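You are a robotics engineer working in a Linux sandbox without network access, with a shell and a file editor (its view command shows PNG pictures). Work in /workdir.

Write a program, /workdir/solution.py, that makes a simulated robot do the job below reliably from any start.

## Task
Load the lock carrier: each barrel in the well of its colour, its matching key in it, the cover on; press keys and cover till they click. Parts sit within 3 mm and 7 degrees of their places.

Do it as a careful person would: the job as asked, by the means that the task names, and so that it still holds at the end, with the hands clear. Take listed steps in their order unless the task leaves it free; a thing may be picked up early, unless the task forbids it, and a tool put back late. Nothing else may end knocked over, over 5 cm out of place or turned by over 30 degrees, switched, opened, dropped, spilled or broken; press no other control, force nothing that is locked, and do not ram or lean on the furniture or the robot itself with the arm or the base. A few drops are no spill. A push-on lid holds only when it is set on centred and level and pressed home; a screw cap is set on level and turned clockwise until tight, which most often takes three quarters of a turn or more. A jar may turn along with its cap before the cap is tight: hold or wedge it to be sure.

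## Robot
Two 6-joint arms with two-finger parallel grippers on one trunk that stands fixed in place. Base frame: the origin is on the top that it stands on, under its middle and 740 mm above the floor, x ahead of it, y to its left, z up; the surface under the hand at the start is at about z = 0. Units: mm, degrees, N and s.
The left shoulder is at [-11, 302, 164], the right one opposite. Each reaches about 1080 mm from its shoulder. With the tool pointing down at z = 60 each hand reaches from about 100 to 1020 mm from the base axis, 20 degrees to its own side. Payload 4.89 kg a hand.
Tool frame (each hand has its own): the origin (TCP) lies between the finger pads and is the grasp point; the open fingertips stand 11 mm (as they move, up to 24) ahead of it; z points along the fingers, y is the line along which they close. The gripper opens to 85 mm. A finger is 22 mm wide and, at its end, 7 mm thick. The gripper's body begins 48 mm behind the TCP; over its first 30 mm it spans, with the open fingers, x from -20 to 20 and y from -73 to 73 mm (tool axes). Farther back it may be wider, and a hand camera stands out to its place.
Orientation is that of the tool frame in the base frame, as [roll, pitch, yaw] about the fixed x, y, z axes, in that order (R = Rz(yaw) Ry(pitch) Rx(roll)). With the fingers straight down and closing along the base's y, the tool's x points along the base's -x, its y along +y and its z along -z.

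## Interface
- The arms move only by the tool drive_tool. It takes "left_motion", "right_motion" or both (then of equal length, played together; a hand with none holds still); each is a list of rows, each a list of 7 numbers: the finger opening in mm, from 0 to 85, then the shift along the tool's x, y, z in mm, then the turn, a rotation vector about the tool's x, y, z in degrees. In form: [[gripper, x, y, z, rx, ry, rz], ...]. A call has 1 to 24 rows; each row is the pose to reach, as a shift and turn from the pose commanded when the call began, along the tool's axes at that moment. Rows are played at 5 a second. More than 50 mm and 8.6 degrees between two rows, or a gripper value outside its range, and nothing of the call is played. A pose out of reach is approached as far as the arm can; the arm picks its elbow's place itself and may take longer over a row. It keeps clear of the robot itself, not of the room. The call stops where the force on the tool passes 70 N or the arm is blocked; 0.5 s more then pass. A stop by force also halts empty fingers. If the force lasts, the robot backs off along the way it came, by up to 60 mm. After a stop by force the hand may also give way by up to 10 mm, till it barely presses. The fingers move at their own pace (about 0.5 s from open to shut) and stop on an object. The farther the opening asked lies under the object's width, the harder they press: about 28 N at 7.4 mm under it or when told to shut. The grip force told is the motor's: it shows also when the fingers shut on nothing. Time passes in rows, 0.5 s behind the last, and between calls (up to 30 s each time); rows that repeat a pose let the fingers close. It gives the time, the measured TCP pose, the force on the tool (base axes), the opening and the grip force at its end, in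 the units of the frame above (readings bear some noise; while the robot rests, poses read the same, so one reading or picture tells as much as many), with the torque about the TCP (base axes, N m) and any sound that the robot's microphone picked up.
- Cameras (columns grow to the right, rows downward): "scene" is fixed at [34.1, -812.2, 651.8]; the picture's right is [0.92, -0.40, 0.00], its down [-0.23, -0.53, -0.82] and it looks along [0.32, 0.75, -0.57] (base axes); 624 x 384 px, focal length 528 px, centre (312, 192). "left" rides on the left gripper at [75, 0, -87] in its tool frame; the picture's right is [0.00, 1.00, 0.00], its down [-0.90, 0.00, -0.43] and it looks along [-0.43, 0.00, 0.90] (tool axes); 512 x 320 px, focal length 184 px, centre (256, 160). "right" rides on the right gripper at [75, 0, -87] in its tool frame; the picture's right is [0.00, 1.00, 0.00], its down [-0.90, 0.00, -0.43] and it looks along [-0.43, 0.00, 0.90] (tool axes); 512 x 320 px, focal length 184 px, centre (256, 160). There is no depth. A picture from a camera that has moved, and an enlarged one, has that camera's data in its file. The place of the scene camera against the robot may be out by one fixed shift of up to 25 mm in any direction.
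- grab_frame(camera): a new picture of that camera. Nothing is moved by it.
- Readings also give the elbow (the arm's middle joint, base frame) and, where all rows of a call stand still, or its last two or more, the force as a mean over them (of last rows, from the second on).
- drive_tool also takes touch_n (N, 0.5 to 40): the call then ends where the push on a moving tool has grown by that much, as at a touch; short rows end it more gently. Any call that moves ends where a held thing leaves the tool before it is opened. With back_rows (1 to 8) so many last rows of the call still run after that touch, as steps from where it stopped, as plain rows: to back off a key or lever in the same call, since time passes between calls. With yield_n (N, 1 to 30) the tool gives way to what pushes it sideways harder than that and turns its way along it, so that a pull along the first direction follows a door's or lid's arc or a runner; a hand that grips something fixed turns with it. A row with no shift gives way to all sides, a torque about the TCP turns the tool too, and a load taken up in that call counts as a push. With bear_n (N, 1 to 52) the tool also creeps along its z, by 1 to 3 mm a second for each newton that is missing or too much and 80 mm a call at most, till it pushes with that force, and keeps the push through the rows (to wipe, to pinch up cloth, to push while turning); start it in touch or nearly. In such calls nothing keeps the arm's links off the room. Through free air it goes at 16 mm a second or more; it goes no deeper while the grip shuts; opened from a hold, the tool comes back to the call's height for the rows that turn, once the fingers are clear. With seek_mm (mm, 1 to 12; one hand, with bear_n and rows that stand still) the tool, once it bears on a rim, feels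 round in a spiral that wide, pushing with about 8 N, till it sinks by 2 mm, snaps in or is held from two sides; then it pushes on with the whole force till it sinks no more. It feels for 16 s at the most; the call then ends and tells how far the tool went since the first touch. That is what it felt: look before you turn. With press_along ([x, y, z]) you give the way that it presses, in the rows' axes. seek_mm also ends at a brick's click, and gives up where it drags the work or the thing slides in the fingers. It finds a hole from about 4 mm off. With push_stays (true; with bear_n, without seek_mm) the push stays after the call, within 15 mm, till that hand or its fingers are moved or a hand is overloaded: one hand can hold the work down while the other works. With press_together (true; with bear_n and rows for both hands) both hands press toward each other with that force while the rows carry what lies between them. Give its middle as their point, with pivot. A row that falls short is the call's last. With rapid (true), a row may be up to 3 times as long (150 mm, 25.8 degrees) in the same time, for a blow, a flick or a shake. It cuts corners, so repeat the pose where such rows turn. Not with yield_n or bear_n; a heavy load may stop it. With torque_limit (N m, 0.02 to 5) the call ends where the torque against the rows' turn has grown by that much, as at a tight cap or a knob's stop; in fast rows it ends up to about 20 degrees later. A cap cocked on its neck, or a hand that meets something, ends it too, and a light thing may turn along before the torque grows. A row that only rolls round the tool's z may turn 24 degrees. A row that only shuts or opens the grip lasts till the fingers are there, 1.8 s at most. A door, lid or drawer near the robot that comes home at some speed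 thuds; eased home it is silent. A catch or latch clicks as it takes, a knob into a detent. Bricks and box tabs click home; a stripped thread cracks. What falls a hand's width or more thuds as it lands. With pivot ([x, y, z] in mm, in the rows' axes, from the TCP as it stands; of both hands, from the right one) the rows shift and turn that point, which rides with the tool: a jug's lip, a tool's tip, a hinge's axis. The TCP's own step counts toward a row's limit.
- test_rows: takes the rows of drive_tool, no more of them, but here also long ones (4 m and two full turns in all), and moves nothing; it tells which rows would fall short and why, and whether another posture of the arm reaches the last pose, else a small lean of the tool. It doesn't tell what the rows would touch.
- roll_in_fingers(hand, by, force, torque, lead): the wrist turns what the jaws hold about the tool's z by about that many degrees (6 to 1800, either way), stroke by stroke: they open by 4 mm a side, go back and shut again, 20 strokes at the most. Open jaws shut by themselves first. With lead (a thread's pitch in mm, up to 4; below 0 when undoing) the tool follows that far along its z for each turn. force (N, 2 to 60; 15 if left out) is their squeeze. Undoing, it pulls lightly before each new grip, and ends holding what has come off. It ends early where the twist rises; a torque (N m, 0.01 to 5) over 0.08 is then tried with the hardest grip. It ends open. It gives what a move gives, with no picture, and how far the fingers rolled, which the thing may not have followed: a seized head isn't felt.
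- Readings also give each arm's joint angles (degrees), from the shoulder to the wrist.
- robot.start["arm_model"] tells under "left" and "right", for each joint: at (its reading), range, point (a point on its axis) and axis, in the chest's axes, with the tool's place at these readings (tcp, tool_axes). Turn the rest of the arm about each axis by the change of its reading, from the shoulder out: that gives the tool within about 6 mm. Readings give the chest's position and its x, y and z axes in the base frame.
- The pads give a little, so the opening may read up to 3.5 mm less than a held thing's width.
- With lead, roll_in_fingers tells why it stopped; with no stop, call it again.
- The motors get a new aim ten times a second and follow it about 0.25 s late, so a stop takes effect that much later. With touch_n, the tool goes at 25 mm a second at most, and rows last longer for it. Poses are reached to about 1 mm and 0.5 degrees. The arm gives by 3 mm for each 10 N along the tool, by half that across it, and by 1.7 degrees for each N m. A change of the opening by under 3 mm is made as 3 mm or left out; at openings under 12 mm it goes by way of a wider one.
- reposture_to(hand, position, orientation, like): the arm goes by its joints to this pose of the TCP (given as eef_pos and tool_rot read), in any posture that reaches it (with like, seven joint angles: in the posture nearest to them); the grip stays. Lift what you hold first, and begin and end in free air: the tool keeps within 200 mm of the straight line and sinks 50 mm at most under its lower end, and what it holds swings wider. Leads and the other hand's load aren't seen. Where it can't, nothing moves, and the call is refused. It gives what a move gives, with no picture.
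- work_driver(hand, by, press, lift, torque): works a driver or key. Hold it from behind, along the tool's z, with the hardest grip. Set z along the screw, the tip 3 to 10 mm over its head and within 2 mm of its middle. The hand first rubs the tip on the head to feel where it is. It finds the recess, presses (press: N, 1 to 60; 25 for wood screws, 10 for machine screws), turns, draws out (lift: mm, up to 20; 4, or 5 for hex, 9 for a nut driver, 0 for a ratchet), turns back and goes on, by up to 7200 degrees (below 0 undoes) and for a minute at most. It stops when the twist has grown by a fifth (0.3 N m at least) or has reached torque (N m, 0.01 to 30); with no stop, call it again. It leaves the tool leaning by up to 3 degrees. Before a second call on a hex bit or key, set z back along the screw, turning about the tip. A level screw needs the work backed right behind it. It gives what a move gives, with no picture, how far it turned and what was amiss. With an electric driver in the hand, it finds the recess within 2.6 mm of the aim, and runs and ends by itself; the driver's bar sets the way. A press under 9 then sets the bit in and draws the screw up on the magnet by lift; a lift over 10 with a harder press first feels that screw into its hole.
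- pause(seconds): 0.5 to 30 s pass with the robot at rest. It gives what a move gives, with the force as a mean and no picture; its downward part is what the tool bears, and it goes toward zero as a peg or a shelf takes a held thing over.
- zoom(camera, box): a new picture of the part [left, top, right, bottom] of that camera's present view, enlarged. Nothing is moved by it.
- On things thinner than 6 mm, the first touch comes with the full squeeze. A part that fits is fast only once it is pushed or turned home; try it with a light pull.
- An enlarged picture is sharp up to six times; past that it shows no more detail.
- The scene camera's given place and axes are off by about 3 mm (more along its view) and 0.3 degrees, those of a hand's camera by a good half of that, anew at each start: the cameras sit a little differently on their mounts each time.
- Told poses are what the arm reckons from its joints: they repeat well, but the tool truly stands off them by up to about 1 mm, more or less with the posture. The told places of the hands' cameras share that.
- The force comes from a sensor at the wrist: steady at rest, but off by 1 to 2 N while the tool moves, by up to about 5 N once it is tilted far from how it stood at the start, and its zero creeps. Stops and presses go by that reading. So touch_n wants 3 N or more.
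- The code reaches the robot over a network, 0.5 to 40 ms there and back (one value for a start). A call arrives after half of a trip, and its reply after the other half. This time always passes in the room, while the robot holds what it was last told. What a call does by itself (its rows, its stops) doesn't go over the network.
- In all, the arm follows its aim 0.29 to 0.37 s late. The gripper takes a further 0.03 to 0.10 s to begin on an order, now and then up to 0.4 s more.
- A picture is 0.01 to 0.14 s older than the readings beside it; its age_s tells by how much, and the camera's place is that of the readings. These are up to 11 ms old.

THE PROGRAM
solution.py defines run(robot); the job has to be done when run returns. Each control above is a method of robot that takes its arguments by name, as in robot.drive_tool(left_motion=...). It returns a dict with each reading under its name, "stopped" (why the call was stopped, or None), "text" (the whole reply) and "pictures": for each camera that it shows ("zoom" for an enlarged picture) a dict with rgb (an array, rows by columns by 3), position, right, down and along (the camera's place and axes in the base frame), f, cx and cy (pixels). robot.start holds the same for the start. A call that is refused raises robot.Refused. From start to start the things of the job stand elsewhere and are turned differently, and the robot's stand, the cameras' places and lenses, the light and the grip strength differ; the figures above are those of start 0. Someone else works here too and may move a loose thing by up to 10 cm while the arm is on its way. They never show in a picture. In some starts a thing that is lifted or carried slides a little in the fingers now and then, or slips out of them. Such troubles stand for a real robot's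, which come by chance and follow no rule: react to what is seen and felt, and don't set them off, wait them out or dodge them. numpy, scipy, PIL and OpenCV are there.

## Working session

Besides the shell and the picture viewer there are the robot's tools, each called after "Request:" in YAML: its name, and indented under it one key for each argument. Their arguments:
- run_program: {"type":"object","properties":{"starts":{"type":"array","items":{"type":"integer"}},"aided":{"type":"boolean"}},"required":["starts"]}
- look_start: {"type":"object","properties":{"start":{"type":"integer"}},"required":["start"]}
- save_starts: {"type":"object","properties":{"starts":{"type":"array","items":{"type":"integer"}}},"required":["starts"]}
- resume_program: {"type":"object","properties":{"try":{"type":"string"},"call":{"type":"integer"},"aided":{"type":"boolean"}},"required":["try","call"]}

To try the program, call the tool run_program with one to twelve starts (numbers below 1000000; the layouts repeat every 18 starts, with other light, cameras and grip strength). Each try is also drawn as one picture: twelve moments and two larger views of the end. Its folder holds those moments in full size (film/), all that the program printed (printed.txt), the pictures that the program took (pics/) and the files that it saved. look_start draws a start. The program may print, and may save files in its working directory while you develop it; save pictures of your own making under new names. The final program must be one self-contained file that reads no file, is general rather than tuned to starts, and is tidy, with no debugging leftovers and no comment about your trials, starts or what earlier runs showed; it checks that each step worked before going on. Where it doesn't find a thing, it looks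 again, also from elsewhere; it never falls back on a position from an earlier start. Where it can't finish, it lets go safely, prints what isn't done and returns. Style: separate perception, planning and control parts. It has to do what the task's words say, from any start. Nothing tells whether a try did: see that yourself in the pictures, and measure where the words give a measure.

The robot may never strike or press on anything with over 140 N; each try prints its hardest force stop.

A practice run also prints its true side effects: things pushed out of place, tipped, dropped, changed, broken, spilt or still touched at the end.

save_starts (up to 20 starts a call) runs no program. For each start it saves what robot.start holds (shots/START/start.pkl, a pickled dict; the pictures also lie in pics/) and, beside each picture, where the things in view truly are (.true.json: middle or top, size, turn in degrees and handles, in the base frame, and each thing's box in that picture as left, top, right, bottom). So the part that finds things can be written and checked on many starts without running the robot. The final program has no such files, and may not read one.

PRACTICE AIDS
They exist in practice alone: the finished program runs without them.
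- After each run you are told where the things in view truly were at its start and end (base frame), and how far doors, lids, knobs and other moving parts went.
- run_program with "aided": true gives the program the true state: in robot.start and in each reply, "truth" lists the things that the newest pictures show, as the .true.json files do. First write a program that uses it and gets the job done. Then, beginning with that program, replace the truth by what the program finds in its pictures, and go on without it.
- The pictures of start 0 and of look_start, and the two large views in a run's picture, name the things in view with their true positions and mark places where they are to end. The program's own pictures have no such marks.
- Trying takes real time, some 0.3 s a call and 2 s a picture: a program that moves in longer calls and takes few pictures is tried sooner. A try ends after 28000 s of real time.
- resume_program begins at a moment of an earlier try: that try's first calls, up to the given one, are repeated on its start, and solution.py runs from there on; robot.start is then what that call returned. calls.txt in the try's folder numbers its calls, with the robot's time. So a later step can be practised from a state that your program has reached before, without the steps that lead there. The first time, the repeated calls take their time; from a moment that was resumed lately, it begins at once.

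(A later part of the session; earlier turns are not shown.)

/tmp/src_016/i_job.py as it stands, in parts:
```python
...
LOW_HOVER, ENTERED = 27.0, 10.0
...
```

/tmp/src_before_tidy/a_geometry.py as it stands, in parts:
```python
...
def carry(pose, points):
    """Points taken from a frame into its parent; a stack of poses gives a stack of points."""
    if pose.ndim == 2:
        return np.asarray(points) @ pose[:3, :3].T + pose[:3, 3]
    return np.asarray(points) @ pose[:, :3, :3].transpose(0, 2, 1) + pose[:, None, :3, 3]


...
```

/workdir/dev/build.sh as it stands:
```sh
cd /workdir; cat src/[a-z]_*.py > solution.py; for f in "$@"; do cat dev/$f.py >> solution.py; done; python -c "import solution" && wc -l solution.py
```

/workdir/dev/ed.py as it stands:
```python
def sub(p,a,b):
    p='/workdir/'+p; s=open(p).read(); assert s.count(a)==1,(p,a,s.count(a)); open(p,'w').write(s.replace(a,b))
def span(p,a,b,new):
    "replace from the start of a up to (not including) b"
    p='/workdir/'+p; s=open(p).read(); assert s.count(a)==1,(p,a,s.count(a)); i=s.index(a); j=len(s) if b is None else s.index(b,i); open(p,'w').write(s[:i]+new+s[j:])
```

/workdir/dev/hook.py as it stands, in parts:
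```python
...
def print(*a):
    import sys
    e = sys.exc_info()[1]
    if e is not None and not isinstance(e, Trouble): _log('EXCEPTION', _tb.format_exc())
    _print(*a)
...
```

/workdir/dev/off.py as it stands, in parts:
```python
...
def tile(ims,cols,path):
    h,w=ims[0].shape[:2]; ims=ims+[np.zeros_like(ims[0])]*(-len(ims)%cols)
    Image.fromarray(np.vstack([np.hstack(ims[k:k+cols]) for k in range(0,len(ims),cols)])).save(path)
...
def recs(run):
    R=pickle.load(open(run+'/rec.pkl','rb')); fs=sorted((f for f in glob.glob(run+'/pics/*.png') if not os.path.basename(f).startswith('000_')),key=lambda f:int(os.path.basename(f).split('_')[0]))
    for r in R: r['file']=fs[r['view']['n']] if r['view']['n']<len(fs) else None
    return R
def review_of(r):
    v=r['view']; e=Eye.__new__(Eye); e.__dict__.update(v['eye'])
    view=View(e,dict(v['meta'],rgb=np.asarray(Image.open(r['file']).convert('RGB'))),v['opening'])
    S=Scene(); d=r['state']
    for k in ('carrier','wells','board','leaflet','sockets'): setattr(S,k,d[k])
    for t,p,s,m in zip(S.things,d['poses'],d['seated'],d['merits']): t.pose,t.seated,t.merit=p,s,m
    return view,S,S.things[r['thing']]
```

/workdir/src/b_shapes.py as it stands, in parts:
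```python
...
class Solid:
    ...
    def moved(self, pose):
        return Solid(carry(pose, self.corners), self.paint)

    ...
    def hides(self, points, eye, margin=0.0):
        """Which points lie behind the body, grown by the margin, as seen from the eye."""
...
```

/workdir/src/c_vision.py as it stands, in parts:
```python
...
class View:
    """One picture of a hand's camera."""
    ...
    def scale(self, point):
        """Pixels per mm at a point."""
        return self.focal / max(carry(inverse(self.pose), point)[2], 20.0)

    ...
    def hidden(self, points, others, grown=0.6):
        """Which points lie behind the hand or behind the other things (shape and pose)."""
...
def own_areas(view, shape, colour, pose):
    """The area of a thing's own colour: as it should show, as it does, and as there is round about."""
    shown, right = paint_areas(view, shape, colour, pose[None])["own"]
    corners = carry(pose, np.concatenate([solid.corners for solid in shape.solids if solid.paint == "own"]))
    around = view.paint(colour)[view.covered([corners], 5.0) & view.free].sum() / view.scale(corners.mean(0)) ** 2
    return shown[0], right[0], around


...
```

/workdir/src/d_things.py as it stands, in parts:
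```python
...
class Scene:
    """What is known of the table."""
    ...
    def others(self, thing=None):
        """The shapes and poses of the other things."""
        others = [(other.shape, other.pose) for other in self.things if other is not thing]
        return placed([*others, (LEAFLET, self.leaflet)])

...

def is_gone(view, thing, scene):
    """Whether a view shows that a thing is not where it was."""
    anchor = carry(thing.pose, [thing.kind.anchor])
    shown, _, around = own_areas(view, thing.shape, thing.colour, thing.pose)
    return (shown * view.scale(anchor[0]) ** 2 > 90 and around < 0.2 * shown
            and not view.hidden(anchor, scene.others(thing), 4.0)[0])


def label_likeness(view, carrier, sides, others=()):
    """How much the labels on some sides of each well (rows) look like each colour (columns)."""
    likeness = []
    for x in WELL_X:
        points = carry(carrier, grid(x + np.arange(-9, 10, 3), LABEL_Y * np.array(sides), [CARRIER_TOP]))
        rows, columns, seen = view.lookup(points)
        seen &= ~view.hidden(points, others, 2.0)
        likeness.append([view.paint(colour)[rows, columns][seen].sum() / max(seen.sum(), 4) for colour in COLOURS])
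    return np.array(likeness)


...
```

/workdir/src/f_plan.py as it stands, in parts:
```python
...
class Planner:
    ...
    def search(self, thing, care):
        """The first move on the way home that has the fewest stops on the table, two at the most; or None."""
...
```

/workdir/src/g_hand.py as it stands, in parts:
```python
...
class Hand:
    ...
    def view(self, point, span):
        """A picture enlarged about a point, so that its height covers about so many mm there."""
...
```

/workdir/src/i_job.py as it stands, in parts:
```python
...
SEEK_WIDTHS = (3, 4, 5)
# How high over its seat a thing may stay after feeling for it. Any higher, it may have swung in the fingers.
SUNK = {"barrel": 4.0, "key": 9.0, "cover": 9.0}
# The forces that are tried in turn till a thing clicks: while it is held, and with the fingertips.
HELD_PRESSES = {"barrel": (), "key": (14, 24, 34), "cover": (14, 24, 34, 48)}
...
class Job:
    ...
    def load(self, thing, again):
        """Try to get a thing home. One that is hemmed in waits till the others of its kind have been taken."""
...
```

View /workdir/runs/035_start311/film.png

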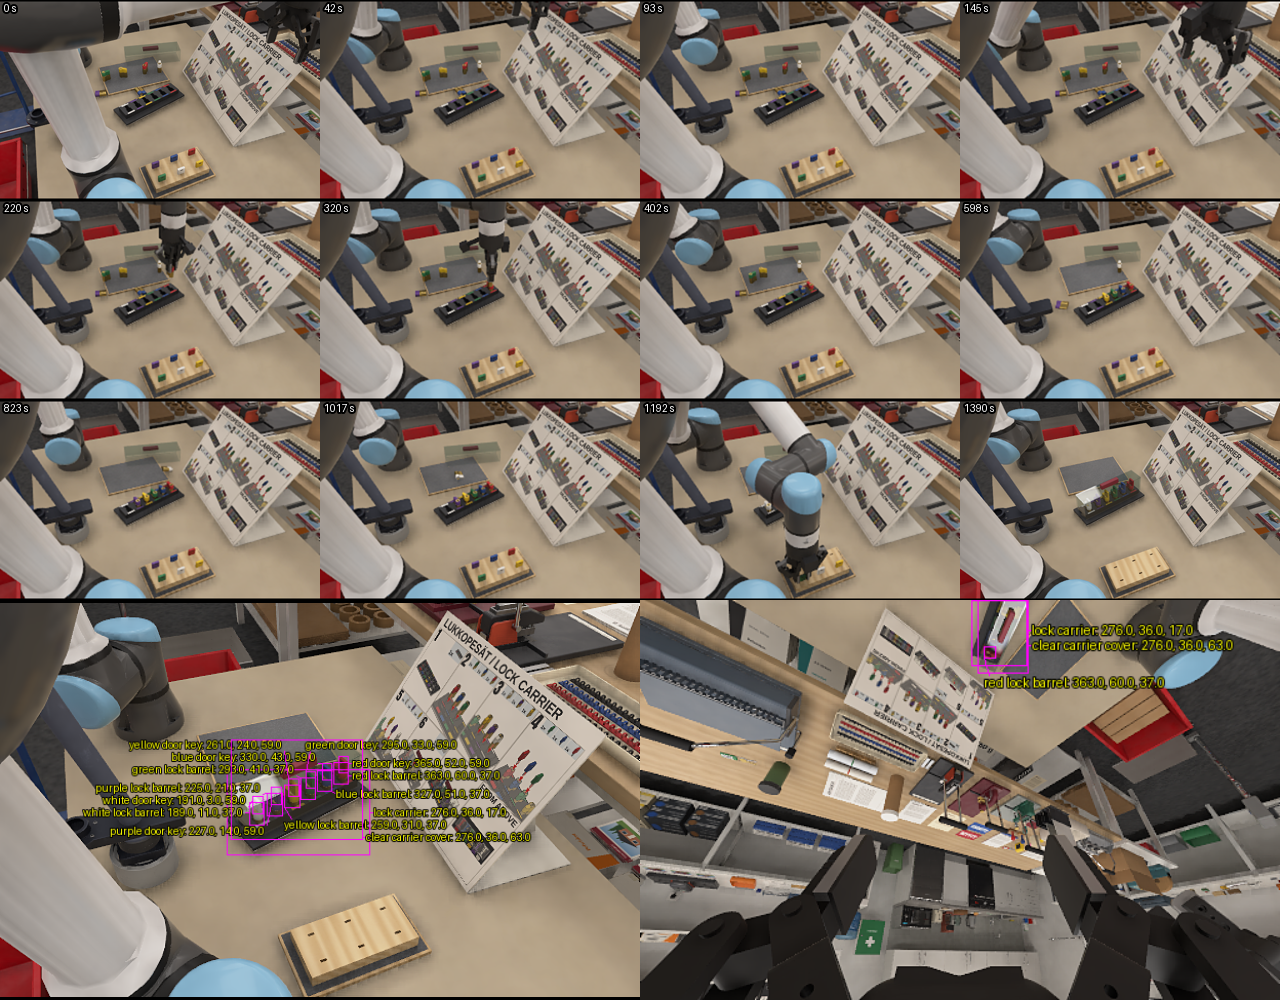

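```bash
cd /workdir; grep -n -B7 -A3 "STOPPED.*left the tool" runs/035_start311/log.txt | cut -c1-150; head -5 runs/035_start311/calls.txt | cut -c1-300; grep -h -B3 "STOPPED.*left the tool" runs/03*/log.txt | grep -E "grip 0|STOPPED|onward" | cut -c1-70 | paste - - | head -50
```

```text
62-[128 t333]   grip 40 w 40.8 moved [0.0, 0.0, -0.1] f [0.1, 0.3, 0.3]
63-[131 t336]   place blue barrel 0.78 [327.3, 50.4, 36.2] yaw -164 lean 0 seat [0.6, -0.0, -0.3, 0.0, 0.1, 0.1]
64-[131 t336] plan green barrel left cost 7.0 w 33 home True tilt-in-thing 0 goal [293.0, 41.0, 16.0] tool lean 0 cpu 2.4
65-[135 t343]   place green barrel 0.73 [161.3, 228.9, 29.5] yaw 99 lean 0 seat -
66-[135 t343] plan green barrel left cost 4.9 w 33 home True tilt-in-thing 0 goal [293.0, 41.0, 16.0] tool lean 0 cpu 2.5
67-[139 t352]   feel False off [-0.2, -0.2, 2.3] rot [-0.1, 0.2, 0.3] f [0.0, 0.0, 0.0] w 47.5 clicks 0
68-[140 t354]   grip 0 w 32.9 moved [0.0, 0.0, 0.1] f [-0.4, 0.6, 0.1]
69:[144 t358]   STOPPED stopped in row 5 (left hand): the held thing left the tool; the commanded pose is now the measured one
70-[144 t358]   heard thud
71-[144 t358] TROUBLE the left arm stopped in row 5 (left hand): the held thing left the tool; the commanded pose is now the measured one
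72-[149 t361]   place green barrel 0.66 [183.7, 209.0, 29.5] yaw 114 lean 0 seat -
--
105-[206 t487]   grip 40 w 40.8 moved [0.0, -0.1, 0.0] f [0.2, 0.4, 0.1]
106-[209 t490]   place yellow barrel 0.89 [259.0, 31.7, 36.6] yaw -164 lean 0 seat [-0.3, -0.3, 0.1, 0.1, -0.1, 0.4]
107-[209 t490] plan purple barrel left cost 6.4 w 33 home False tilt-in-thing 90 goal [258.0, -80.0, 7.0] tool lean 0 cpu 25.9
108-[213 t518]   place purple barrel 0.74 [123.0, 158.4, 7.0] yaw -100 lean 90 seat -
109-[213 t518] plan purple barrel left cost 4.9 w 33 home False tilt-in-thing 90 goal [258.0, -80.0, 7.0] tool lean 0 cpu 20.7
110-[217 t546]   feel False off [0.4, -0.1, 0.4] rot [0.0, -0.0, -0.0] f [-0.1, 0.2, 0.2] w 47.5 clicks 0
111-[218 t548]   grip 0 w 32.4 moved [0.3, -0.2, 0.2] f [-0.1, -0.1, 0.2]
112:[220 t551]   STOPPED stopped in row 5 (left hand): the held thing left the tool; the commanded pose is now the measured one
113-[220 t551] TROUBLE the left arm stopped in row 5 (left hand): the held thing left the tool; the commanded pose is now the measured one
114-[226 t559]   weak yellow key 0.09 [121.0, 92.0, 35.0]
115-[227 t559]   place purple barrel 0.73 [113.7, 90.2, 7.1] yaw -119 lean 90 seat -
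--
154-[298 t757]   grip 40 w 40.8 moved [0.0, 0.1, 0.0] f [-0.1, 0.3, 0.1]
155-[301 t760]   place purple barrel 0.87 [223.8, 21.1, 36.3] yaw -165 lean 0 seat [0.4, -0.1, -0.2, 0.1, 0.1, -0.2]
156-[301 t760] plan white barrel left cost 5.8 w 33 home True tilt-in-thing 0 goal [190.0, 11.0, 16.0] tool lean 0 cpu 1.9
157-[305 t765]   place white barrel 0.77 [379.4, 210.3, 29.5] yaw 158 lean 0 seat -
158-[305 t765] plan white barrel left cost 3.9 w 33 home True tilt-in-thing 0 goal [190.0, 11.0, 16.0] tool lean 0 cpu 2.0
159-[309 t773]   feel False off [-0.1, 0.4, 0.1] rot [0.0, -0.0, 0.1] f [0.1, 0.0, 0.1] w 47.5 clicks 0
160-[310 t774]   grip 0 w 32.9 moved [-0.0, 0.2, 0.1] f [-0.1, 0.5, -0.1]
161:[311 t776]   STOPPED stopped in row 5 (left hand): the held thing left the tool; the commanded pose is now the measured one
162-[311 t776] TROUBLE the left arm stopped in row 5 (left hand): the held thing left the tool; the commanded pose is now the measured one
163-[316 t778]   place cover 0.65 [382.7, 310.8, 37.0] yaw 169 lean 90 seat -
164-[317 t778]   weak yellow key 0.11 [404.0, 208.0, 35.0]
--
180-[345 t897]   GONE cover [723.0, 53.0, 133.0]
181-[346 t897]   weak white key 0.29 [271.0, 303.0, 35.0]
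182-[347 t897]   place white barrel 0.70 [301.6, 179.3, 16.0] yaw -61 lean 90 seat -
183-[348 t897]   place white barrel 0.75 [301.7, 179.3, 15.9] yaw -61 lean 90 seat -
184-[348 t897] plan white barrel left cost 12.1 w 33 home False tilt-in-thing 45 goal [330.0, 180.0, 9.0] tool lean 45 cpu 5.7
185-[352 t924]   feel False off [0.4, 0.0, -0.4] rot [-0.0, -0.0, -0.2] f [-1.1, 0.9, 1.4] w 48.5 clicks 0
186-[353 t926]   grip 0 w 32.9 moved [0.2, -0.1, -0.2] f [-1.0, 0.9, 1.8]
187:[355 t929]   STOPPED stopped in row 5 (left hand): the held thing left the tool; the commanded pose is now the measured one
188-[355 t929] TROUBLE the left arm stopped in row 5 (left hand): the held thing left the tool; the commanded pose is now the measured one
189-[361 t936]   weak yellow key 0.00 [295.0, 26.0, 35.0]
190-[362 t936]   weak yellow key 0.08 [288.0, 209.0, 35.0]
--
194-[367 t936]   weak yellow key 0.00 [295.0, 26.0, 35.0]
195-[367 t936] visited (np.float64(288.2), np.float64(171.9), 0) board [271.3, 232.4, 4.5] yaw 90 lean 0 leaflet [459.0, -29.0] missing []
196-[367 t936] plan white barrel left cost 15.6 w 33 home False tilt-in-thing 45 goal [390.0, -30.0, 0.0] tool lean 45 cpu 5.1
197-[371 t969]   place white barrel 0.67 [288.1, 202.3, 16.0] yaw -5 lean 90 seat -
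198-[371 t969] plan white barrel left cost 13.8 w 33 home False tilt-in-thing 45 goal [390.0, -30.0, 0.0] tool lean 45 cpu 5.1
199-[375 t980]   feel False off [-0.4, -0.4, -0.2] rot [-0.1, 0.0, 0.1] f [-0.2, -0.4, 3.2] w 47.3 clicks 0
200-[376 t981]   grip 0 w 32.9 moved [-0.2, -0.3, -0.0] f [-0.3, -0.3, 3.6]
201:[377 t983]   STOPPED stopped in row 6 (left hand): the held thing left the tool; the commanded pose is now the measured one
202-[377 t983] TROUBLE the left arm stopped in row 6 (left hand): the held thing left the tool; the commanded pose is now the measured one
203-[382 t987]   weak yellow key 0.08 [288.0, 210.0, 35.0]
204-[383 t987]   weak yellow key 0.00 [296.0, 25.0, 35.0]
1 1.3 s drive_tool
2 2.5 s drive_tool
3 3.8 s drive_tool
4 5.0 s drive_tool
5 5.1 s test_rows
[131 t250]   grip 0 w 32.8 moved [0.3, 0.2, -0.0] f [-0.6, 0.6, 0.5]	[135 t256]   STOPPED stopped in row 7 (left hand): the held thing left
[84 t154]   grip 0 w 32.8 moved [-0.9, 0.4, 0.1] f [0.1, -0.1, 0.1]	[86 t157]   STOPPED stopped in row 5 (left hand): the held thing left 
[130 t226]   grip 0 w 32.8 moved [0.0, -0.2, 0.7] f [-1.3, 0.4, 2.4]	[134 t231]   STOPPED stopped in row 7 (left hand): the held thing left
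[185 t344]   grip 0 w 32.8 moved [0.2, -0.1, 0.3] f [0.4, -0.9, 0.1]	[189 t349]   STOPPED stopped in row 5 (left hand): the held thing left
[281 t490]   grip 0 w 32.8 moved [0.1, 0.1, 0.1] f [0.2, 0.0, -0.2]	[285 t496]   STOPPED stopped in row 7 (left hand): the held thing left
[123 t231]   grip 0 w 32.9 moved [-0.2, -0.3, -0.3] f [0.7, 0.3, 0.4]	[124 t233]   STOPPED stopped in row 6 (right hand): the held thing lef
[229 t448]   onward left cost 2.4 w 33 home False tilt-in-thing 45 goa	[231 t454]   STOPPED stopped in row 18 (left hand): the held thing lef
[193 t381]   grip 0 w 32.7 moved [0.3, 0.4, 0.0] f [-1.1, 1.4, 0.9]	[195 t384]   STOPPED stopped in row 4 (right hand): the held thing lef
[115 t188]   grip 0 w 16.9 moved [-0.1, -0.0, 0.1] f [-0.5, -0.5, 0.0]	[117 t191]   STOPPED stopped in row 5 (left hand): the held thing left
[63 t121]   grip 0 w 16.8 moved [0.1, 0.1, -0.0] f [-0.9, -0.3, 1.6]	[65 t124]   STOPPED stopped in row 4 (left hand): the held thing left 
[111 t186]   grip 0 w 16.9 moved [-0.1, 0.1, 0.1] f [-0.4, 0.1, 0.1]	[113 t189]   STOPPED stopped in row 4 (left hand): the held thing left
[159 t295]   onward left cost 4.1 w 33 home False tilt-in-thing 60 goa	[161 t297]   STOPPED stopped in row 4 (left hand): the held thing left
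[223 t429]   grip 0 w 16.8 moved [-0.2, 0.2, 0.2] f [0.4, 0.2, 0.7]	[224 t430]   STOPPED stopped in row 5 (left hand): the held thing left
[202 t421]   grip 0 w 32.7 moved [-0.1, -0.0, 0.2] f [-0.8, 1.0, 1.7]	[206 t428]   STOPPED stopped in row 14 (right hand): the held thing le
[124 t241]   grip 0 w 16.8 moved [0.2, 0.1, 0.1] f [0.4, 0.3, 0.3]	[128 t246]   STOPPED stopped in row 5 (right hand): the held thing lef
[547 t964]   onward left cost 2.4 w 70 home False tilt-in-thing 45 goa	[549 t967]   STOPPED stopped in row 7 (left hand): the held thing left
[323 t514]   grip 0 w 22.1 moved [0.4, 0.1, -0.1] f [-0.6, 0.6, 0.4]	[327 t519]   STOPPED stopped in row 7 (left hand): the held thing left
[486 t943]   grip 0 w 70.0 moved [-0.1, 0.3, -0.1] f [-0.7, 1.5, 0.3]	[488 t947]   STOPPED stopped in row 5 (left hand): the held thing left
[166 t347]   grip 0 w 32.6 moved [0.1, -0.0, -0.1] f [0.5, 0.4, 0.3]	[167 t348]   STOPPED stopped in row 5 (left hand): the held thing left
[140 t354]   grip 0 w 32.9 moved [0.0, 0.0, 0.1] f [-0.4, 0.6, 0.1]	[144 t358]   STOPPED stopped in row 5 (left hand): the held thing left
[218 t548]   grip 0 w 32.4 moved [0.3, -0.2, 0.2] f [-0.1, -0.1, 0.2]	[220 t551]   STOPPED stopped in row 5 (left hand): the held thing left
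[310 t774]   grip 0 w 32.9 moved [-0.0, 0.2, 0.1] f [-0.1, 0.5, -0.1]	[311 t776]   STOPPED stopped in row 5 (left hand): the held thing left
[353 t926]   grip 0 w 32.9 moved [0.2, -0.1, -0.2] f [-1.0, 0.9, 1.8]	[355 t929]   STOPPED stopped in row 5 (left hand): the held thing left
[376 t981]   grip 0 w 32.9 moved [-0.2, -0.3, -0.0] f [-0.3, -0.3, 3.6	[377 t983]   STOPPED stopped in row 6 (left hand): the held thing left
```

```bash
cd /workdir; grep -n -E "TROUBLE|seek_mm|carrier|STOPPED|SLID" runs/035_start302/log.txt | cut -c1-170; grep -n -B16 -A12 "not seen in its place" runs/035_start302/log.txt | cut -c1-170
```

```text
1:[10 t12]   carrier [275.8, -118.2, 17.0] yaw -134 lean 0 
3:[20 t32]   carrier [276.8, -118.5, 17.0] yaw -134 lean 0 [-0.5, 0.9, 0.0]
40:[93 t226]   STOPPED stopped in row 6 (right hand): it sank and bears again, or is held from two sides; the commanded pose is now the measured one
41:[93 t226]   press 8 {'seek_mm': 3} moved [1.4, -1.5, -16.2] f [0.3, -0.2, -0.2] clicks 0
48:[106 t250] TROUBLE the left arm finds no way
86:[176 t468]   press 8 {'seek_mm': 3} moved [-3.1, 2.1, -16.5] f [3.3, -1.9, 0.0] clicks 0
89:[180 t473] TROUBLE it is not seen in its place
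90:[183 t477]   follow_carrier failed
91:[184 t477]   carrier [274.6, -116.8, 17.0] yaw -133 lean 0 [-0.2, -2.9, 1.2]
156:[311 t704]   STOPPED stopped in row 6 (left hand): it sank and bears again, or is held from two sides; the commanded pose is now the measured one
157:[311 t704]   press 8 {'seek_mm': 3} moved [-0.3, -1.0, -17.3] f [0.1, 1.8, 0.8] clicks 0
166:[330 t726]   carrier [273.3, -116.5, 17.0] yaw -133 lean 0 [0.1, -1.0, -0.6]
182:[356 t760]   held blue key 0.80 SLID [0.1, 0.8, 2.0, -0.4, -0.0, -0.4]
188:[364 t771]   STOPPED stopped in row 6 (left hand): it sank and bears again, or is held from two sides; the commanded pose is now the measured one
190:[364 t771]   press 8 {'seek_mm': 3} moved [0.9, -0.9, -15.2] f [-0.3, -0.2, 1.3] clicks 2
205:[391 t807]   STOPPED stopped in row 6 (left hand): it sank and bears again, or is held from two sides; the commanded pose is now the measured one
207:[391 t807]   press 8 {'seek_mm': 3} moved [0.4, -0.3, -16.3] f [-0.1, -0.2, 1.7] clicks 3
254:[472 t911]   STOPPED stopped in row 6 (left hand): it sank and bears again, or is held from two sides; the commanded pose is now the measured one
256:[472 t911]   press 8 {'seek_mm': 3} moved [-0.4, -0.8, -15.5] f [-0.1, -0.3, 1.3] clicks 6
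265:[488 t947]   STOPPED stopped in row 5 (left hand): the held thing left the tool; the commanded pose is now the measured one
266:[488 t947] TROUBLE the left arm stopped in row 5 (left hand): the held thing left the tool; the commanded pose is now the measured one
73-[150 t404]   grip 40 w 40.2 moved [0.0, 0.1, 0.0] f [0.1, 1.9, -0.7]
74-[152 t408] plan blue barrel left cost 6.0 w 33 home True tilt-in-thing 0 goal [313.0, -79.0, 16.0] tool lean 0 cpu 2.9
75-[156 t413]   place blue barrel 0.79 [240.7, -30.2, 20.5] yaw -27 lean 0 seat -
76-[157 t413]   place blue barrel 0.79 [240.8, -30.2, 20.5] yaw -27 lean 0 seat -
77-[157 t413] plan blue barrel left cost 4.1 w 33 home True tilt-in-thing 0 goal [313.0, -79.0, 16.0] tool lean 0 cpu 2.9
78-[161 t431]   feel False off [-0.1, -0.4, 0.3] rot [0.3, 0.2, -0.0] f [-0.5, -0.2, 0.6] w 47.2 clicks 0
79-[162 t432]   grip 0 w 32.9 moved [0.0, -0.2, 0.3] f [-0.4, 0.6, 1.1]
80-[168 t441]   held blue barrel 0.80  [-0.1, 0.6, -0.1, -0.1, -0.2, 0.2]
81-[169 t441]   onward left cost 0.5 w 33 home True tilt-in-thing 0 goal [314.0, -80.0, 16.0] tool lean 0
82-[171 t446]   feel False off [0.1, 0.3, -0.0] rot [-0.1, 0.1, 0.2] f [-0.4, 0.8, -0.1] w 32.9 clicks 0
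83-[172 t446]   held blue barrel 0.83  [-0.1, 0.6, -0.1, -0.1, -0.1, 0.2]
84-[173 t446]   onward left cost 0.5 w 33 home True tilt-in-thing 0 goal [314.0, -80.0, 16.0] tool lean 0
85-[175 t449]   feel True off [0.7, -0.3, 22.1] rot [-0.4, 0.1, -0.2] f [1.7, -2.2, -2.0] w 32.9 clicks 0
86-[176 t468]   press 8 {'seek_mm': 3} moved [-3.1, 2.1, -16.5] f [3.3, -1.9, 0.0] clicks 0
87-[177 t469]   grip 40 w 40.9 moved [-0.8, 0.1, 0.1] f [0.2, 0.2, 0.4]
88-[180 t473]   place blue barrel 0.37 [312.9, -79.6, 37.1] yaw -134 lean 0 seat [0.4, -0.9, 0.6, 0.3, 0.2, 0.1]
89:[180 t473] TROUBLE it is not seen in its place
90-[183 t477]   follow_carrier failed
91-[184 t477]   carrier [274.6, -116.8, 17.0] yaw -133 lean 0 [-0.2, -2.9, 1.2]
92-[185 t477]   place blue barrel 0.81 [310.6, -77.0, 36.5] yaw -133 lean 0 seat [0.4, -0.4, 0.0, 0.1, 0.1, -0.5]
93-[185 t477] plan green barrel left cost 5.5 w 33 home True tilt-in-thing 0 goal [287.0, -104.0, 16.0] tool lean 0 cpu 2.3
94-[189 t486]   place green barrel 0.77 [242.4, 65.2, 29.5] yaw -134 lean 0 seat -
95-[189 t486] plan green barrel left cost 3.5 w 33 home True tilt-in-thing 0 goal [287.0, -104.0, 16.0] tool lean 0 cpu 2.5
96-[193 t495]   feel False off [0.1, 0.1, 0.2] rot [0.1, 0.2, 0.1] f [-0.2, 0.7, 0.3] w 47.2 clicks 0
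97-[194 t497]   grip 0 w 32.9 moved [0.1, -0.0, 0.2] f [-1.0, 1.4, 0.1]
98-[199 t502]   held green barrel 0.70  [0.2, 0.7, 0.2, -0.1, 0.0, 0.4]
99-[200 t502]   onward left cost 0.5 w 33 home True tilt-in-thing 0 goal [287.0, -103.0, 16.0] tool lean 0
100-[202 t507]   feel False off [0.3, -0.6, 0.2] rot [-0.1, 0.0, -0.1] f [-0.3, 0.1, -0.6] w 32.9 clicks 0
101-[203 t507]   held green barrel 0.71  [0.2, 0.7, 0.3, -0.0, -0.1, 0.0]
```

```bash
cd /workdir; cat > dev/s5.py <<'E'
import glob,re,sys,numpy as np
for f in sorted(glob.glob(sys.argv[1]+'/log.txt')):
    last={}; touched=set(); cur=None
    for l in open(f):
        m=re.search(r'plan ((\w+ )?(barrel|key|cover)) ',l)
        if m: cur=m[1]
        if 'grip 0' in l: touched.add(cur)
        m=re.search(r'place ((\w+ )?(barrel|key|cover)) (\S+) \[(\S+), (\S+), (\S+)\]',l)
        if m and m[1] not in touched:
            p=np.array([float(m[k]) for k in (5,6,7)])
            if m[1] in last and np.linalg.norm(p-last[m[1]][0])>6: print(f[5:17],l[:12],m[1],last[m[1]],'->',p,m[4])
            last[m[1]]=(p,m[4])
        if 'GONE' in l: print(f[5:17],l.strip())
E
python dev/s5.py 'runs/035*'
```

```text
035_start300 [61 t156]   GONE cover [538.0, 0.0, 0.0]
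035_start303 [42 t90]   p white barrel (array([535.4, 121.9,  16.5]), '0.31') -> [328.4 230.9  29.5] 0.67
035_start305 [176 t363]   GONE cover [439.0, 3.0, 1.0]
035_start305 [441 t753]   cover (array([406.5, 212.5,  37. ]), '0.74') -> [ 245.8 -102.5   63.1] 0.00
035_start305 [476 t801]   cover (array([ 247.4, -102. ,   61.8]), '0.00') -> [406.4 212.5  37. ] 0.74
035_start311 [345 t897]   GONE cover [723.0, 53.0, 133.0]
```

```bash
cd /workdir; cat > dev/s6.py <<'E'
exec(open('/workdir/dev/off.py').read())
import collections,re
S=Scene(); by=collections.defaultdict(list)
for f in sorted(glob.glob('runs/0[23]*/scene.pkl')):
    if int(f[5:8])<24: continue
    n=int(re.search(r'start(\d+)',f)[1]); d=pickle.load(open(f,'rb'))
    P=[np.full(3,np.nan) if p is None else carry(p,t.shape.middle) for t,p in zip(S.things,d['poses'])]
    P+=[np.full(3,np.nan) if d[k] is None else d[k][:3,3] for k in ('carrier','board','leaflet')]
    by[n%18].append((f[5:17],np.array(P)))
names=[t.name for t in S.things]+['carrier','board','leaflet']
for L in sorted(by):
    M=np.nanmedian([p for _,p in by[L]],axis=0); print('layout',L,len(by[L]))
    for f,p in by[L]:
        for n,a,b in zip(names,p,M):
            if not np.linalg.norm(a-b)<(20 if n=='leaflet' else 7): print('   ',f,n,a.round(0),b.round(0))
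E
python dev/s6.py
```

```text
layout 0 4
    026_start144 board [321. 173.   0.] [330. 173.   0.]
layout 1 2
layout 2 3
layout 3 7
    028_start183 white key [128. 204.  32.] [ 292. -360.   32.]
layout 4 3
layout 5 4
layout 6 1
layout 7 1
layout 8 7
    024_start134 board [271. 261.   0.] [268. 251.   0.]
layout 9 2
layout 10 2
layout 11 5
layout 12 3
layout 13 3
layout 14 3
layout 15 5
layout 16 5
    034_start268 board [315. 162.   0.] [320. 140.   0.]
layout 17 3
```

```bash
cd /workdir; grep -c "GONE cover" runs/03[2-5]*/log.txt | grep -v ":0"; cat > dev/v2.py <<'E'
exec(open('/workdir/dev/off.py').read())
ims=[]
for a in sys.argv[1:]:
    run,call=a.split(':'); call=int(call)
    calls=[l.split() for l in open(run+'/calls.txt')]
    n=sum(c[3] in('grab_frame','zoom') for c in calls[:call])
    fs=sorted((f for f in glob.glob(run+'/pics/*.png') if not os.path.basename(f).startswith('000_')),key=lambda f:int(os.path.basename(f).split('_')[0]))
    print(a,calls[call-1],fs[n-1]); im=np.asarray(Image.open(fs[n-1]).convert('RGB')); ims.append(cv2.resize(im,(640,400),interpolation=cv2.INTER_CUBIC))
tile(ims,2,'/tmp/m.png')
E
grep "GONE" runs/03[2-5]*/log.txt; python dev/v2.py runs/035_start300:61 runs/035_start305:176 runs/035_start311:345 runs/034_start264:206
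```

```text
runs/034_start242/log.txt:1
runs/034_start260/log.txt:1
runs/034_start264/log.txt:2
runs/034_start269/log.txt:1
runs/035_start300/log.txt:1
runs/035_start305/log.txt:1
runs/035_start311/log.txt:1
runs/034_start242/log.txt:[140 t284]   GONE cover [433.0, 49.0, 66.0]
runs/034_start260/log.txt:[124 t254]   GONE cover [421.0, 43.0, 68.0]
runs/034_start264/log.txt:[57 t110]   GONE cover [498.0, 0.0, 0.0]
runs/034_start264/log.txt:[206 t411]   GONE cover [890.0, 19.0, 44.0]
runs/034_start269/log.txt:[160 t290]   GONE cover [814.0, 0.0, 0.0]
runs/035_start300/log.txt:[61 t156]   GONE cover [538.0, 0.0, 0.0]
runs/035_start305/log.txt:[176 t363]   GONE cover [439.0, 3.0, 1.0]
runs/035_start311/log.txt:[345 t897]   GONE cover [723.0, 53.0, 133.0]
runs/035_start300:61 ['61', '155.7', 's', 'grab_frame'] runs/035_start300/pics/079_left.png
runs/035_start305:176 ['176', '363.1', 's', 'grab_frame'] runs/035_start305/pics/209_left.png
runs/035_start311:345 ['345', '897.3', 's', 'grab_frame'] runs/035_start311/pics/392_left.png
runs/034_start264:206 ['206', '410.6', 's', 'grab_frame'] runs/034_start264/pics/241_left.png
```

View /tmp/m.png

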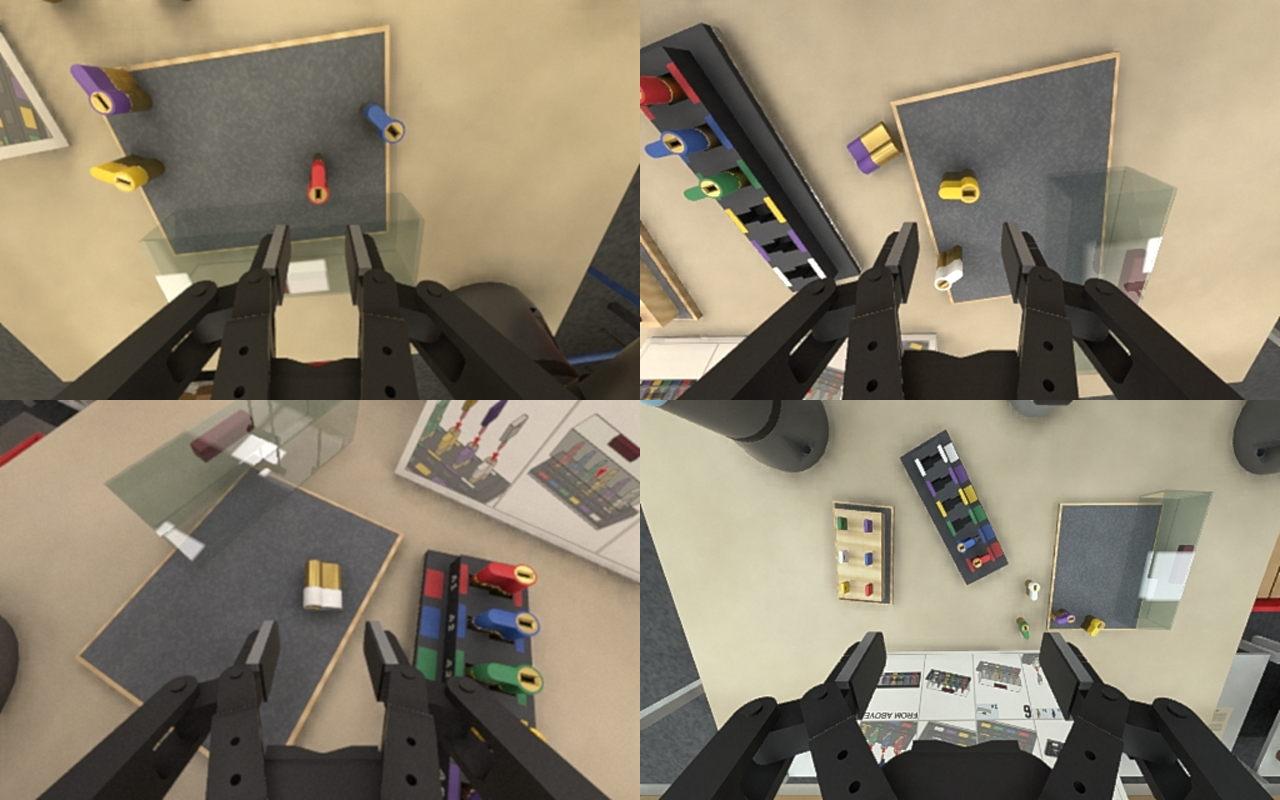

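```bash
cd /workdir; python - <<'E'
exec(open('dev/ed.py').read())
span('src/d_things.py','def is_gone(','def label_likeness(','''def is_gone(view, thing, scene):
    """Whether a view shows that a thing is not where it was. Behind the cover's glass, its colour tells nothing."""
    anchor = carry(thing.pose, [thing.kind.anchor])
    glass = [solid.moved(pose) for shape, pose in scene.others() for solid in shape.solids if solid.paint == "glass"]
    screened = view.hidden(anchor, scene.others(thing), 4.0)[0]
    if screened or any(solid.hides(anchor, view.position, 4.0)[0] for solid in glass):
        return False
    shown, _, around = own_areas(view, thing.shape, thing.colour, thing.pose)
    return shown * view.scale(anchor[0]) ** 2 > 90 and around < 0.2 * shown


''')
E
cat > dev/s7.py <<'E'
import glob,re,numpy as np
for f in sorted(glob.glob('runs/03[2-4]*/log.txt'))+sorted(glob.glob('runs/028*/log.txt')):
    L=open(f).read().splitlines()
    for a,b in zip(L,L[1:]):
        m=re.search(r'held (.*?) (\d\.\d\d) (SLID)? ?\[(.*)\]',a); e=re.search(r'fit_held error \[(.*)\] lean (\S+)',b)
        if m and e:
            err=np.array(eval(e[1]))
            if m[3] or np.abs(err).max()>2.2: print(f[5:17],a[:11],m[1],m[2],m[3],m[4],'| err',e[1],e[2],'<<<' if np.abs(err).max()>2.2 else '')
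E
python dev/s7.py
```

```text
032_start191 [445 t691]  cover 0.64 SLID -0.2, 0.0, 8.4, -0.2, -2.9, 0.3 | err -1.4, 1.7, -1.4 3/0 
032_start191 [449 t698]  cover 0.57 SLID -0.2, -0.1, 7.8, -0.0, 0.7, 0.8 | err 1.4, 0.5, -0.9 4/3 
032_start191 [453 t701]  cover 0.71 SLID 0.5, -0.0, 5.6, -0.1, 1.4, 0.4 | err 1.9, -0.5, 1.6 0/1 
032_start206 [244 t448]  yellow barrel 0.59 SLID 0.2, -0.6, 1.5, 0.2, 0.8, -1.2 | err -0.9, -0.5, -0.9 91/90 
032_start206 [404 t704]  blue key 0.87 SLID 0.3, 0.5, 2.7, -0.4, -0.0, -0.4 | err -1.0, -0.6, 0.1 1/0 
032_start219 [260 t461]  yellow barrel 0.73 SLID -0.3, 0.3, 0.6, 0.0, 2.6, 2.9 | err -0.3, -1.1, 0.1 3/3 
032_start219 [413 t657]  green key 0.79 SLID 0.3, 0.1, 3.7, 0.2, 0.1, 0.2 | err -0.1, -1.2, -0.6 0/0 
032_start219 [549 t837]  cover 0.53 SLID 0.3, 0.0, 5.4, 0.0, -1.4, -0.3 | err 0.5, -1.6, -1.5 2/0 
032_start219 [553 t840]  cover 0.57 SLID 0.0, 0.1, 6.2, 0.0, -2.2, -0.3 | err 0.5, -3.0, -1.9 1/1 <<<
032_start231 [107 t209]  red barrel 0.66 SLID 0.2, -0.6, 0.1, -0.1, -1.4, 2.7 | err 0.9, -0.1, -0.1 1/1 
032_start231 [203 t392]  yellow barrel 0.54 SLID -0.7, -0.3, -2.0, 0.1, 2.5, 0.0 | err 0.3, -1.0, 0.6 87/90 
032_start231 [352 t668]  white barrel 0.67 SLID -0.7, -0.6, -0.8, 0.2, -0.8, -0.1 | err -0.3, -1.5, 0.8 1/0 
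032_start231 [404 t731]  blue key 0.78 SLID 0.2, -0.9, 0.8, 0.6, -0.9, -0.1 | err -1.6, -1.6, 3.4 1/0 <<<
032_start231 [408 t735]  blue key 0.77 None 0.0, -0.1, 0.0, -0.0, -0.0, 0.2 | err -1.2, -2.0, 3.0 0/1 <<<
032_start231 [462 t800]  yellow key 0.71 SLID -0.2, -0.6, -1.1, 0.3, -0.3, -0.0 | err -0.8, -1.2, 2.1 0/0 
032_start231 [540 t907]  cover 0.74 None 0.2, -0.3, 0.1, 0.0, -0.3, -0.1 | err 0.8, 3.1, -0.1 0/4 <<<
032_start231 [543 t912]  cover 0.80 None 0.1, -0.3, 0.1, 0.0, -0.3, -0.1 | err 0.5, 2.8, 0.5 0/4 <<<
032_start239 [201 t386]  purple barrel 0.85 SLID -0.0, 0.5, 1.8, -0.0, -0.5, 0.1 | err -0.7, -0.3, -1.3 90/90 
032_start239 [264 t591]  purple barrel 0.76 None 0.5, 0.2, 0.2, 0.0, -0.2, -0.4 | err -0.6, -1.3, -2.3 90/90 <<<
032_start239 [284 t656]  purple barrel 0.64 None 0.4, -0.5, 0.2, 0.1, -0.2, -0.1 | err -1.0, -0.9, -3.3 90/90 <<<
032_start239 [304 t720]  purple barrel 0.68 None 0.3, -0.3, 0.1, 0.0, -0.3, -0.4 | err -0.9, -1.0, -2.4 90/90 <<<
032_start239 [324 t785]  purple barrel 0.80 SLID 0.6, 0.2, -0.4, 0.0, -0.6, -0.5 | err -1.5, -1.2, -3.0 89/90 <<<
032_start239 [384 t978]  purple barrel 0.76 None 0.3, -0.1, -0.0, 0.0, -0.2, -0.3 | err -0.7, -1.0, -2.7 90/90 <<<
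032_start239 [424 t1109] purple barrel 0.73 None 0.4, -0.2, 0.1, 0.0, -0.3, -0.4 | err -1.6, -0.5, -2.8 90/90 <<<
032_start239 [443 t1135] white barrel 0.65 SLID 0.3, -0.3, 1.4, 0.2, -0.7, 0.6 | err -0.4, -0.5, -1.6 1/0 
032_start242 [319 t598]  white barrel 0.46 None 0.3, -0.2, 0.3, 0.1, 0.2, 0.1 | err -2.2, -1.6, 3.8 0/3 <<<
032_start242 [342 t627]  red key 0.79 SLID -0.2, -0.1, 3.3, -0.0, 0.5, -0.6 | err -0.5, -1.0, -0.3 0/0 
032_start242 [491 t814]  white key 0.26 None 0.3, 0.2, 0.3, -0.1, 0.1, 0.1 | err -1.4, -1.1, 3.8 0/0 <<<
033_start129 [68 t122]   red barrel 0.73 SLID 0.0, 0.5, -0.0, 0.1, -2.9, -2.6 | err -0.1, 0.3, 0.3 3/3 
033_start129 [165 t277]  green barrel 0.75 SLID -0.1, -0.4, 0.8, 0.1, 1.8, 3.7 | err 0.2, -0.1, -0.6 2/2 
033_start129 [374 t536]  purple key 0.79 SLID 0.2, -0.1, 3.9, 0.1, 0.5, -0.2 | err 0.8, -0.1, 0.1 1/0 
033_start129 [428 t612]  cover 0.67 None 0.8, 0.2, 0.8, 0.0, -0.5, -0.2 | err 1.0, 2.8, 0.9 0/4 <<<
033_start129 [431 t617]  cover 0.68 None 0.7, 0.2, 0.8, -0.0, -0.4, -0.3 | err 1.1, 3.3, 0.7 0/4 <<<
033_start142 [90 t211]   red barrel 0.80 SLID -0.3, -0.1, 1.3, 0.1, -0.5, 0.5 | err 0.7, 1.2, -1.2 90/90 
033_start142 [166 t344]  blue barrel 0.64 SLID -0.4, 0.3, -0.6, -0.1, 2.0, 0.2 | err 1.1, 1.4, -0.3 2/0 
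033_start142 [169 t350]  blue barrel 0.61 SLID -0.5, 0.2, -0.6, -0.0, 2.1, 0.1 | err 0.1, 0.6, -0.5 0/2 
033_start142 [242 t456]  yellow barrel 0.56 None 0.1, 0.1, 0.2, -0.0, -0.1, 0.1 | err -1.4, 1.3, 3.5 0/1 <<<
033_start142 [246 t461]  yellow barrel 0.57 None 0.1, 0.0, 0.2, -0.0, -0.1, -0.0 | err -1.8, 1.5, 3.8 0/1 <<<
033_start219 [216 t384]  yellow barrel 0.72 SLID 0.2, 0.0, 0.4, 0.2, 1.4, -4.7 | err -0.2, -0.9, -0.6 1/1 
033_start219 [247 t427]  purple barrel 0.64 SLID 0.2, 0.1, 1.4, 0.1, -1.1, 5.8 | err 0.5, 0.3, -1.3 2/2 
033_start219 [251 t430]  purple barrel 0.64 SLID 0.1, 0.1, 1.5, 0.2, -1.1, 5.8 | err 0.5, 0.0, -1.5 0/1 
033_start231 [183 t346]  yellow barrel 0.56 SLID -1.0, -0.0, -1.2, 0.0, 1.2, 0.1 | err 0.3, -1.5, 0.5 89/90 
033_start231 [375 t626]  green key 0.77 SLID 0.0, -0.6, 4.7, 0.2, -0.9, 0.0 | err 0.6, -0.5, -0.7 1/0 
033_start239 [221 t420]  purple barrel 0.70 SLID -0.0, -0.6, 1.5, 0.2, -0.1, 0.4 | err -1.4, -0.8, -0.9 0/0 
033_start239 [245 t459]  purple barrel 0.70 SLID 0.1, -0.2, 1.5, 0.2, -0.3, 1.0 | err 0.6, -0.2, -1.3 0/0 
033_start239 [270 t491]  white barrel 0.62 SLID 0.2, -0.5, 1.7, 0.3, -0.0, 0.6 | err 0.6, -0.6, -1.5 0/0 
033_start239 [274 t496]  white barrel 0.62 SLID 0.2, -0.5, 1.7, 0.3, -0.1, 0.6 | err 0.5, -0.4, -1.1 0/0 
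034_start242 [126 t268]  blue barrel 0.66 SLID -0.5, -0.3, -0.6, -0.3, 1.8, 5.2 | err -0.6, -0.4, 0.7 2/3 
034_start242 [187 t390]  yellow barrel 0.81 SLID -1.6, -0.2, 2.2, 0.0, -1.4, -0.1 | err 0.3, -1.1, -1.3 92/90 
034_start242 [271 t562]  yellow barrel 0.68 SLID 0.5, -0.1, 1.3, -0.2, -1.5, -5.5 | err -1.4, 1.2, -0.9 1/1 
034_start242 [459 t813]  purple key 0.77 SLID -0.0, 0.2, 2.8, -0.5, 0.6, 0.9 | err -0.5, -0.0, -0.5 1/0 
034_start242 [520 t900]  cover 0.71 SLID 0.8, 0.1, -0.4, -0.0, 1.8, 0.0 | err -0.8, 1.7, -0.3 2/0 
034_start260 [226 t452]  yellow barrel 0.67 SLID 0.5, 0.3, 1.7, -0.0, 1.1, 0.3 | err -0.1, 1.8, -1.0 1/0 
034_start260 [304 t567]  red key 0.70 SLID -0.2, 0.7, 3.6, -0.2, 0.9, -0.6 | err -0.2, 0.6, -0.5 1/0 
034_start263 [66 t137]   red barrel 0.65 SLID 0.3, -0.7, 1.4, 0.1, 0.6, 0.1 | err 0.7, -0.0, -1.2 1/0 
034_start263 [305 t474]  yellow key 0.73 SLID -0.1, -0.7, 2.9, 0.3, -0.3, 0.2 | err 1.8, -1.9, -2.3 1/0 <<<
034_start264 [97 t177]   blue barrel 0.66 SLID -0.1, -0.3, 1.7, 0.1, -3.8, 0.7 | err 0.6, -1.7, -2.6 4/0 <<<
034_start264 [101 t182]  blue barrel 0.68 None 0.0, -0.0, -0.0, 0.0, 0.1, 0.2 | err 0.3, -0.5, -2.3 0/4 <<<
034_start266 [429 t710]  purple key 0.73 SLID -0.4, 0.3, -1.0, -0.0, 0.4, -0.1 | err 1.4, 0.5, 0.7 1/0 
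034_start266 [479 t791]  cover 0.74 None 0.2, 0.2, 0.0, 0.1, -0.3, -0.4 | err 1.5, 0.5, 2.3 1/2 <<<
034_start267 [385 t753]  red key 0.71 SLID -0.3, -0.3, 4.5, -0.1, 1.2, -0.1 | err -0.7, -1.0, -0.7 1/0 
034_start267 [439 t819]  green key 0.85 SLID -0.2, -0.1, 1.7, -0.3, -0.2, 0.1 | err -0.5, -0.0, -1.7 0/0 
034_start267 [570 t1003] cover 0.66 SLID 0.5, -0.2, -0.6, 0.1, -8.8, 0.3 | err 0.3, -3.7, -0.3 9/6 <<<
034_start267 [573 t1009] cover 0.41 None 0.1, -0.1, -0.1, 0.0, -0.0, 0.2 | err 0.2, -3.4, -1.1 0/2 <<<
034_start268 [94 t191]   blue barrel 0.78 SLID 0.0, 0.3, 0.9, -0.1, 1.9, 0.2 | err -1.1, -0.6, -0.3 2/0 
034_start268 [118 t234]  blue barrel 0.68 SLID 0.4, -0.1, 1.5, -0.0, 0.7, -0.9 | err -1.0, -0.3, -2.0 1/0 
034_start270 [193 t324]  white barrel 0.58 SLID -0.4, -0.0, -0.4, 0.0, 1.7, -4.5 | err 0.1, 0.5, 0.4 2/2 
034_start270 [197 t329]  white barrel 0.58 SLID -0.3, -0.0, -0.4, 0.0, 1.7, -4.1 | err -0.6, 0.3, 0.2 0/0 
034_start270 [301 t460]  yellow key 0.72 SLID -0.2, 0.4, 2.2, -0.5, 0.7, 0.2 | err 0.0, -0.0, -0.2 1/0 
034_start270 [359 t532]  white key 0.62 SLID 0.0, -0.5, -0.3, 0.3, 1.7, 0.0 | err -0.7, 1.0, 0.8 2/0 
028_start183 [311 t441]  yellow key 0.72 SLID 0.1, 0.0, 2.4, -0.0, 0.7, -0.1 | err -1.1, 1.0, 0.2 1/0 
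028_start183 [338 t472]  purple key 0.85 SLID 0.4, -0.1, 2.7, 0.0, 0.2, 0.0 | err -0.5, 2.4, 1.1 0/0 <<<
028_start186 [368 t550]  purple key 0.73 SLID -0.2, 0.4, 1.5, 0.2, 2.1, -0.5 | err 1.0, 1.0, -1.1 2/1 
028_start186 [399 t586]  white key 0.49 SLID -0.3, 0.6, 2.9, -0.1, 3.0, 0.1 | err 0.3, 0.9, -0.9 3/0 
028_start186 [407 t591]  white key 0.53 SLID -0.2, 0.6, 2.9, -0.1, 3.0, 0.1 | err -0.5, 1.0, -1.0 3/0 
028_start192 [120 t195]  green barrel 0.62 SLID 0.3, -0.5, 4.9, 0.3, 0.1, 0.3 | err 1.3, 0.1, -1.5 1/0 
028_start192 [124 t199]  green barrel 0.63 SLID 0.6, -0.6, 4.5, 0.3, -0.3, 0.5 | err 1.2, 0.2, -1.2 1/1 
028_start192 [229 t360]  red key 0.71 SLID -0.5, -0.8, -0.1, 0.3, -1.2, -0.1 | err 0.2, -0.7, 0.1 1/0 
028_start192 [341 t493]  purple key 0.74 None 0.1, -1.2, 0.2, 0.4, -0.1, 0.2 | err -0.3, -1.1, 2.5 0/0 <<<
028_start193 [62 t112]   red barrel 0.71 SLID -0.3, -1.1, -0.5, -0.1, -0.5, 1.0 | err -0.2, -0.3, 0.5 0/0 
028_start195 [179 t326]  yellow barrel 0.50 SLID -1.0, -0.4, 7.4, 0.1, -11.2, -1.0 | err -0.2, 1.1, -6.6 101/90 <<<
028_start195 [185 t335]  yellow barrel 0.51 SLID -0.7, -0.3, 6.9, -0.0, -12.0, -1.3 | err 0.6, 0.4, -6.4 102/90 <<<
028_start195 [191 t342]  yellow barrel 0.52 SLID -1.0, -0.3, 7.3, 0.0, -11.2, -1.4 | err 0.2, 0.8, -7.0 101/90 <<<
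```

```bash
cd /workdir; python - <<'E'
exec(open('dev/ed.py').read())
sub('src/i_job.py','''# How high over its seat a thing may stay after feeling for it. Any higher, it may have swung in the fingers.
SUNK = {"barrel": 4.0, "key": 9.0, "cover": 9.0}
''','''# How high over its seat a thing may stay after feeling for it. A barrel that stays higher has swung in the fingers.
SUNK = {"barrel": 5.5, "key": ENTERED, "cover": ENTERED}
''')
E
sh dev/build.sh hook; awk 'length>120{print FILENAME": "FNR": "length}' src/*.py; cat > dev/t31.py <<'E'
exec(open('/workdir/dev/off.py').read())
for a in ('runs/035_start300:61','runs/035_start305:176','runs/035_start311:345','runs/034_start264:206','runs/034_start242:140','runs/034_start260:124','runs/034_start269:160'):
    run,call=a.split(':'); call=int(call)
    calls=[l.split() for l in open(run+'/calls.txt')]; n=sum(c[3] in('grab_frame','zoom') for c in calls[:call])
    fs=sorted((f for f in glob.glob(run+'/pics/*.png') if not os.path.basename(f).startswith('000_')),key=lambda f:int(os.path.basename(f).split('_')[0]))
    R=recs(run); r=[r for r in R if r['view']['call']<call][-1]; view,S,t=review_of(r)
    p=load(fs[n-1]); v=View(view.eye,p,47); c=S.things[-1]
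    c.pose=pickle.load(open(run+'/scene.pkl','rb'))['poses'][-1]
    print(a,is_gone(v,c,S))
E
python dev/t31.py
```

```text
2458 solution.py
runs/035_start300:61 False
runs/035_start305:176 False
runs/035_start311:345 False
runs/034_start264:206 False
runs/034_start242:140 False
runs/034_start260:124 False
runs/034_start269:160 False
```

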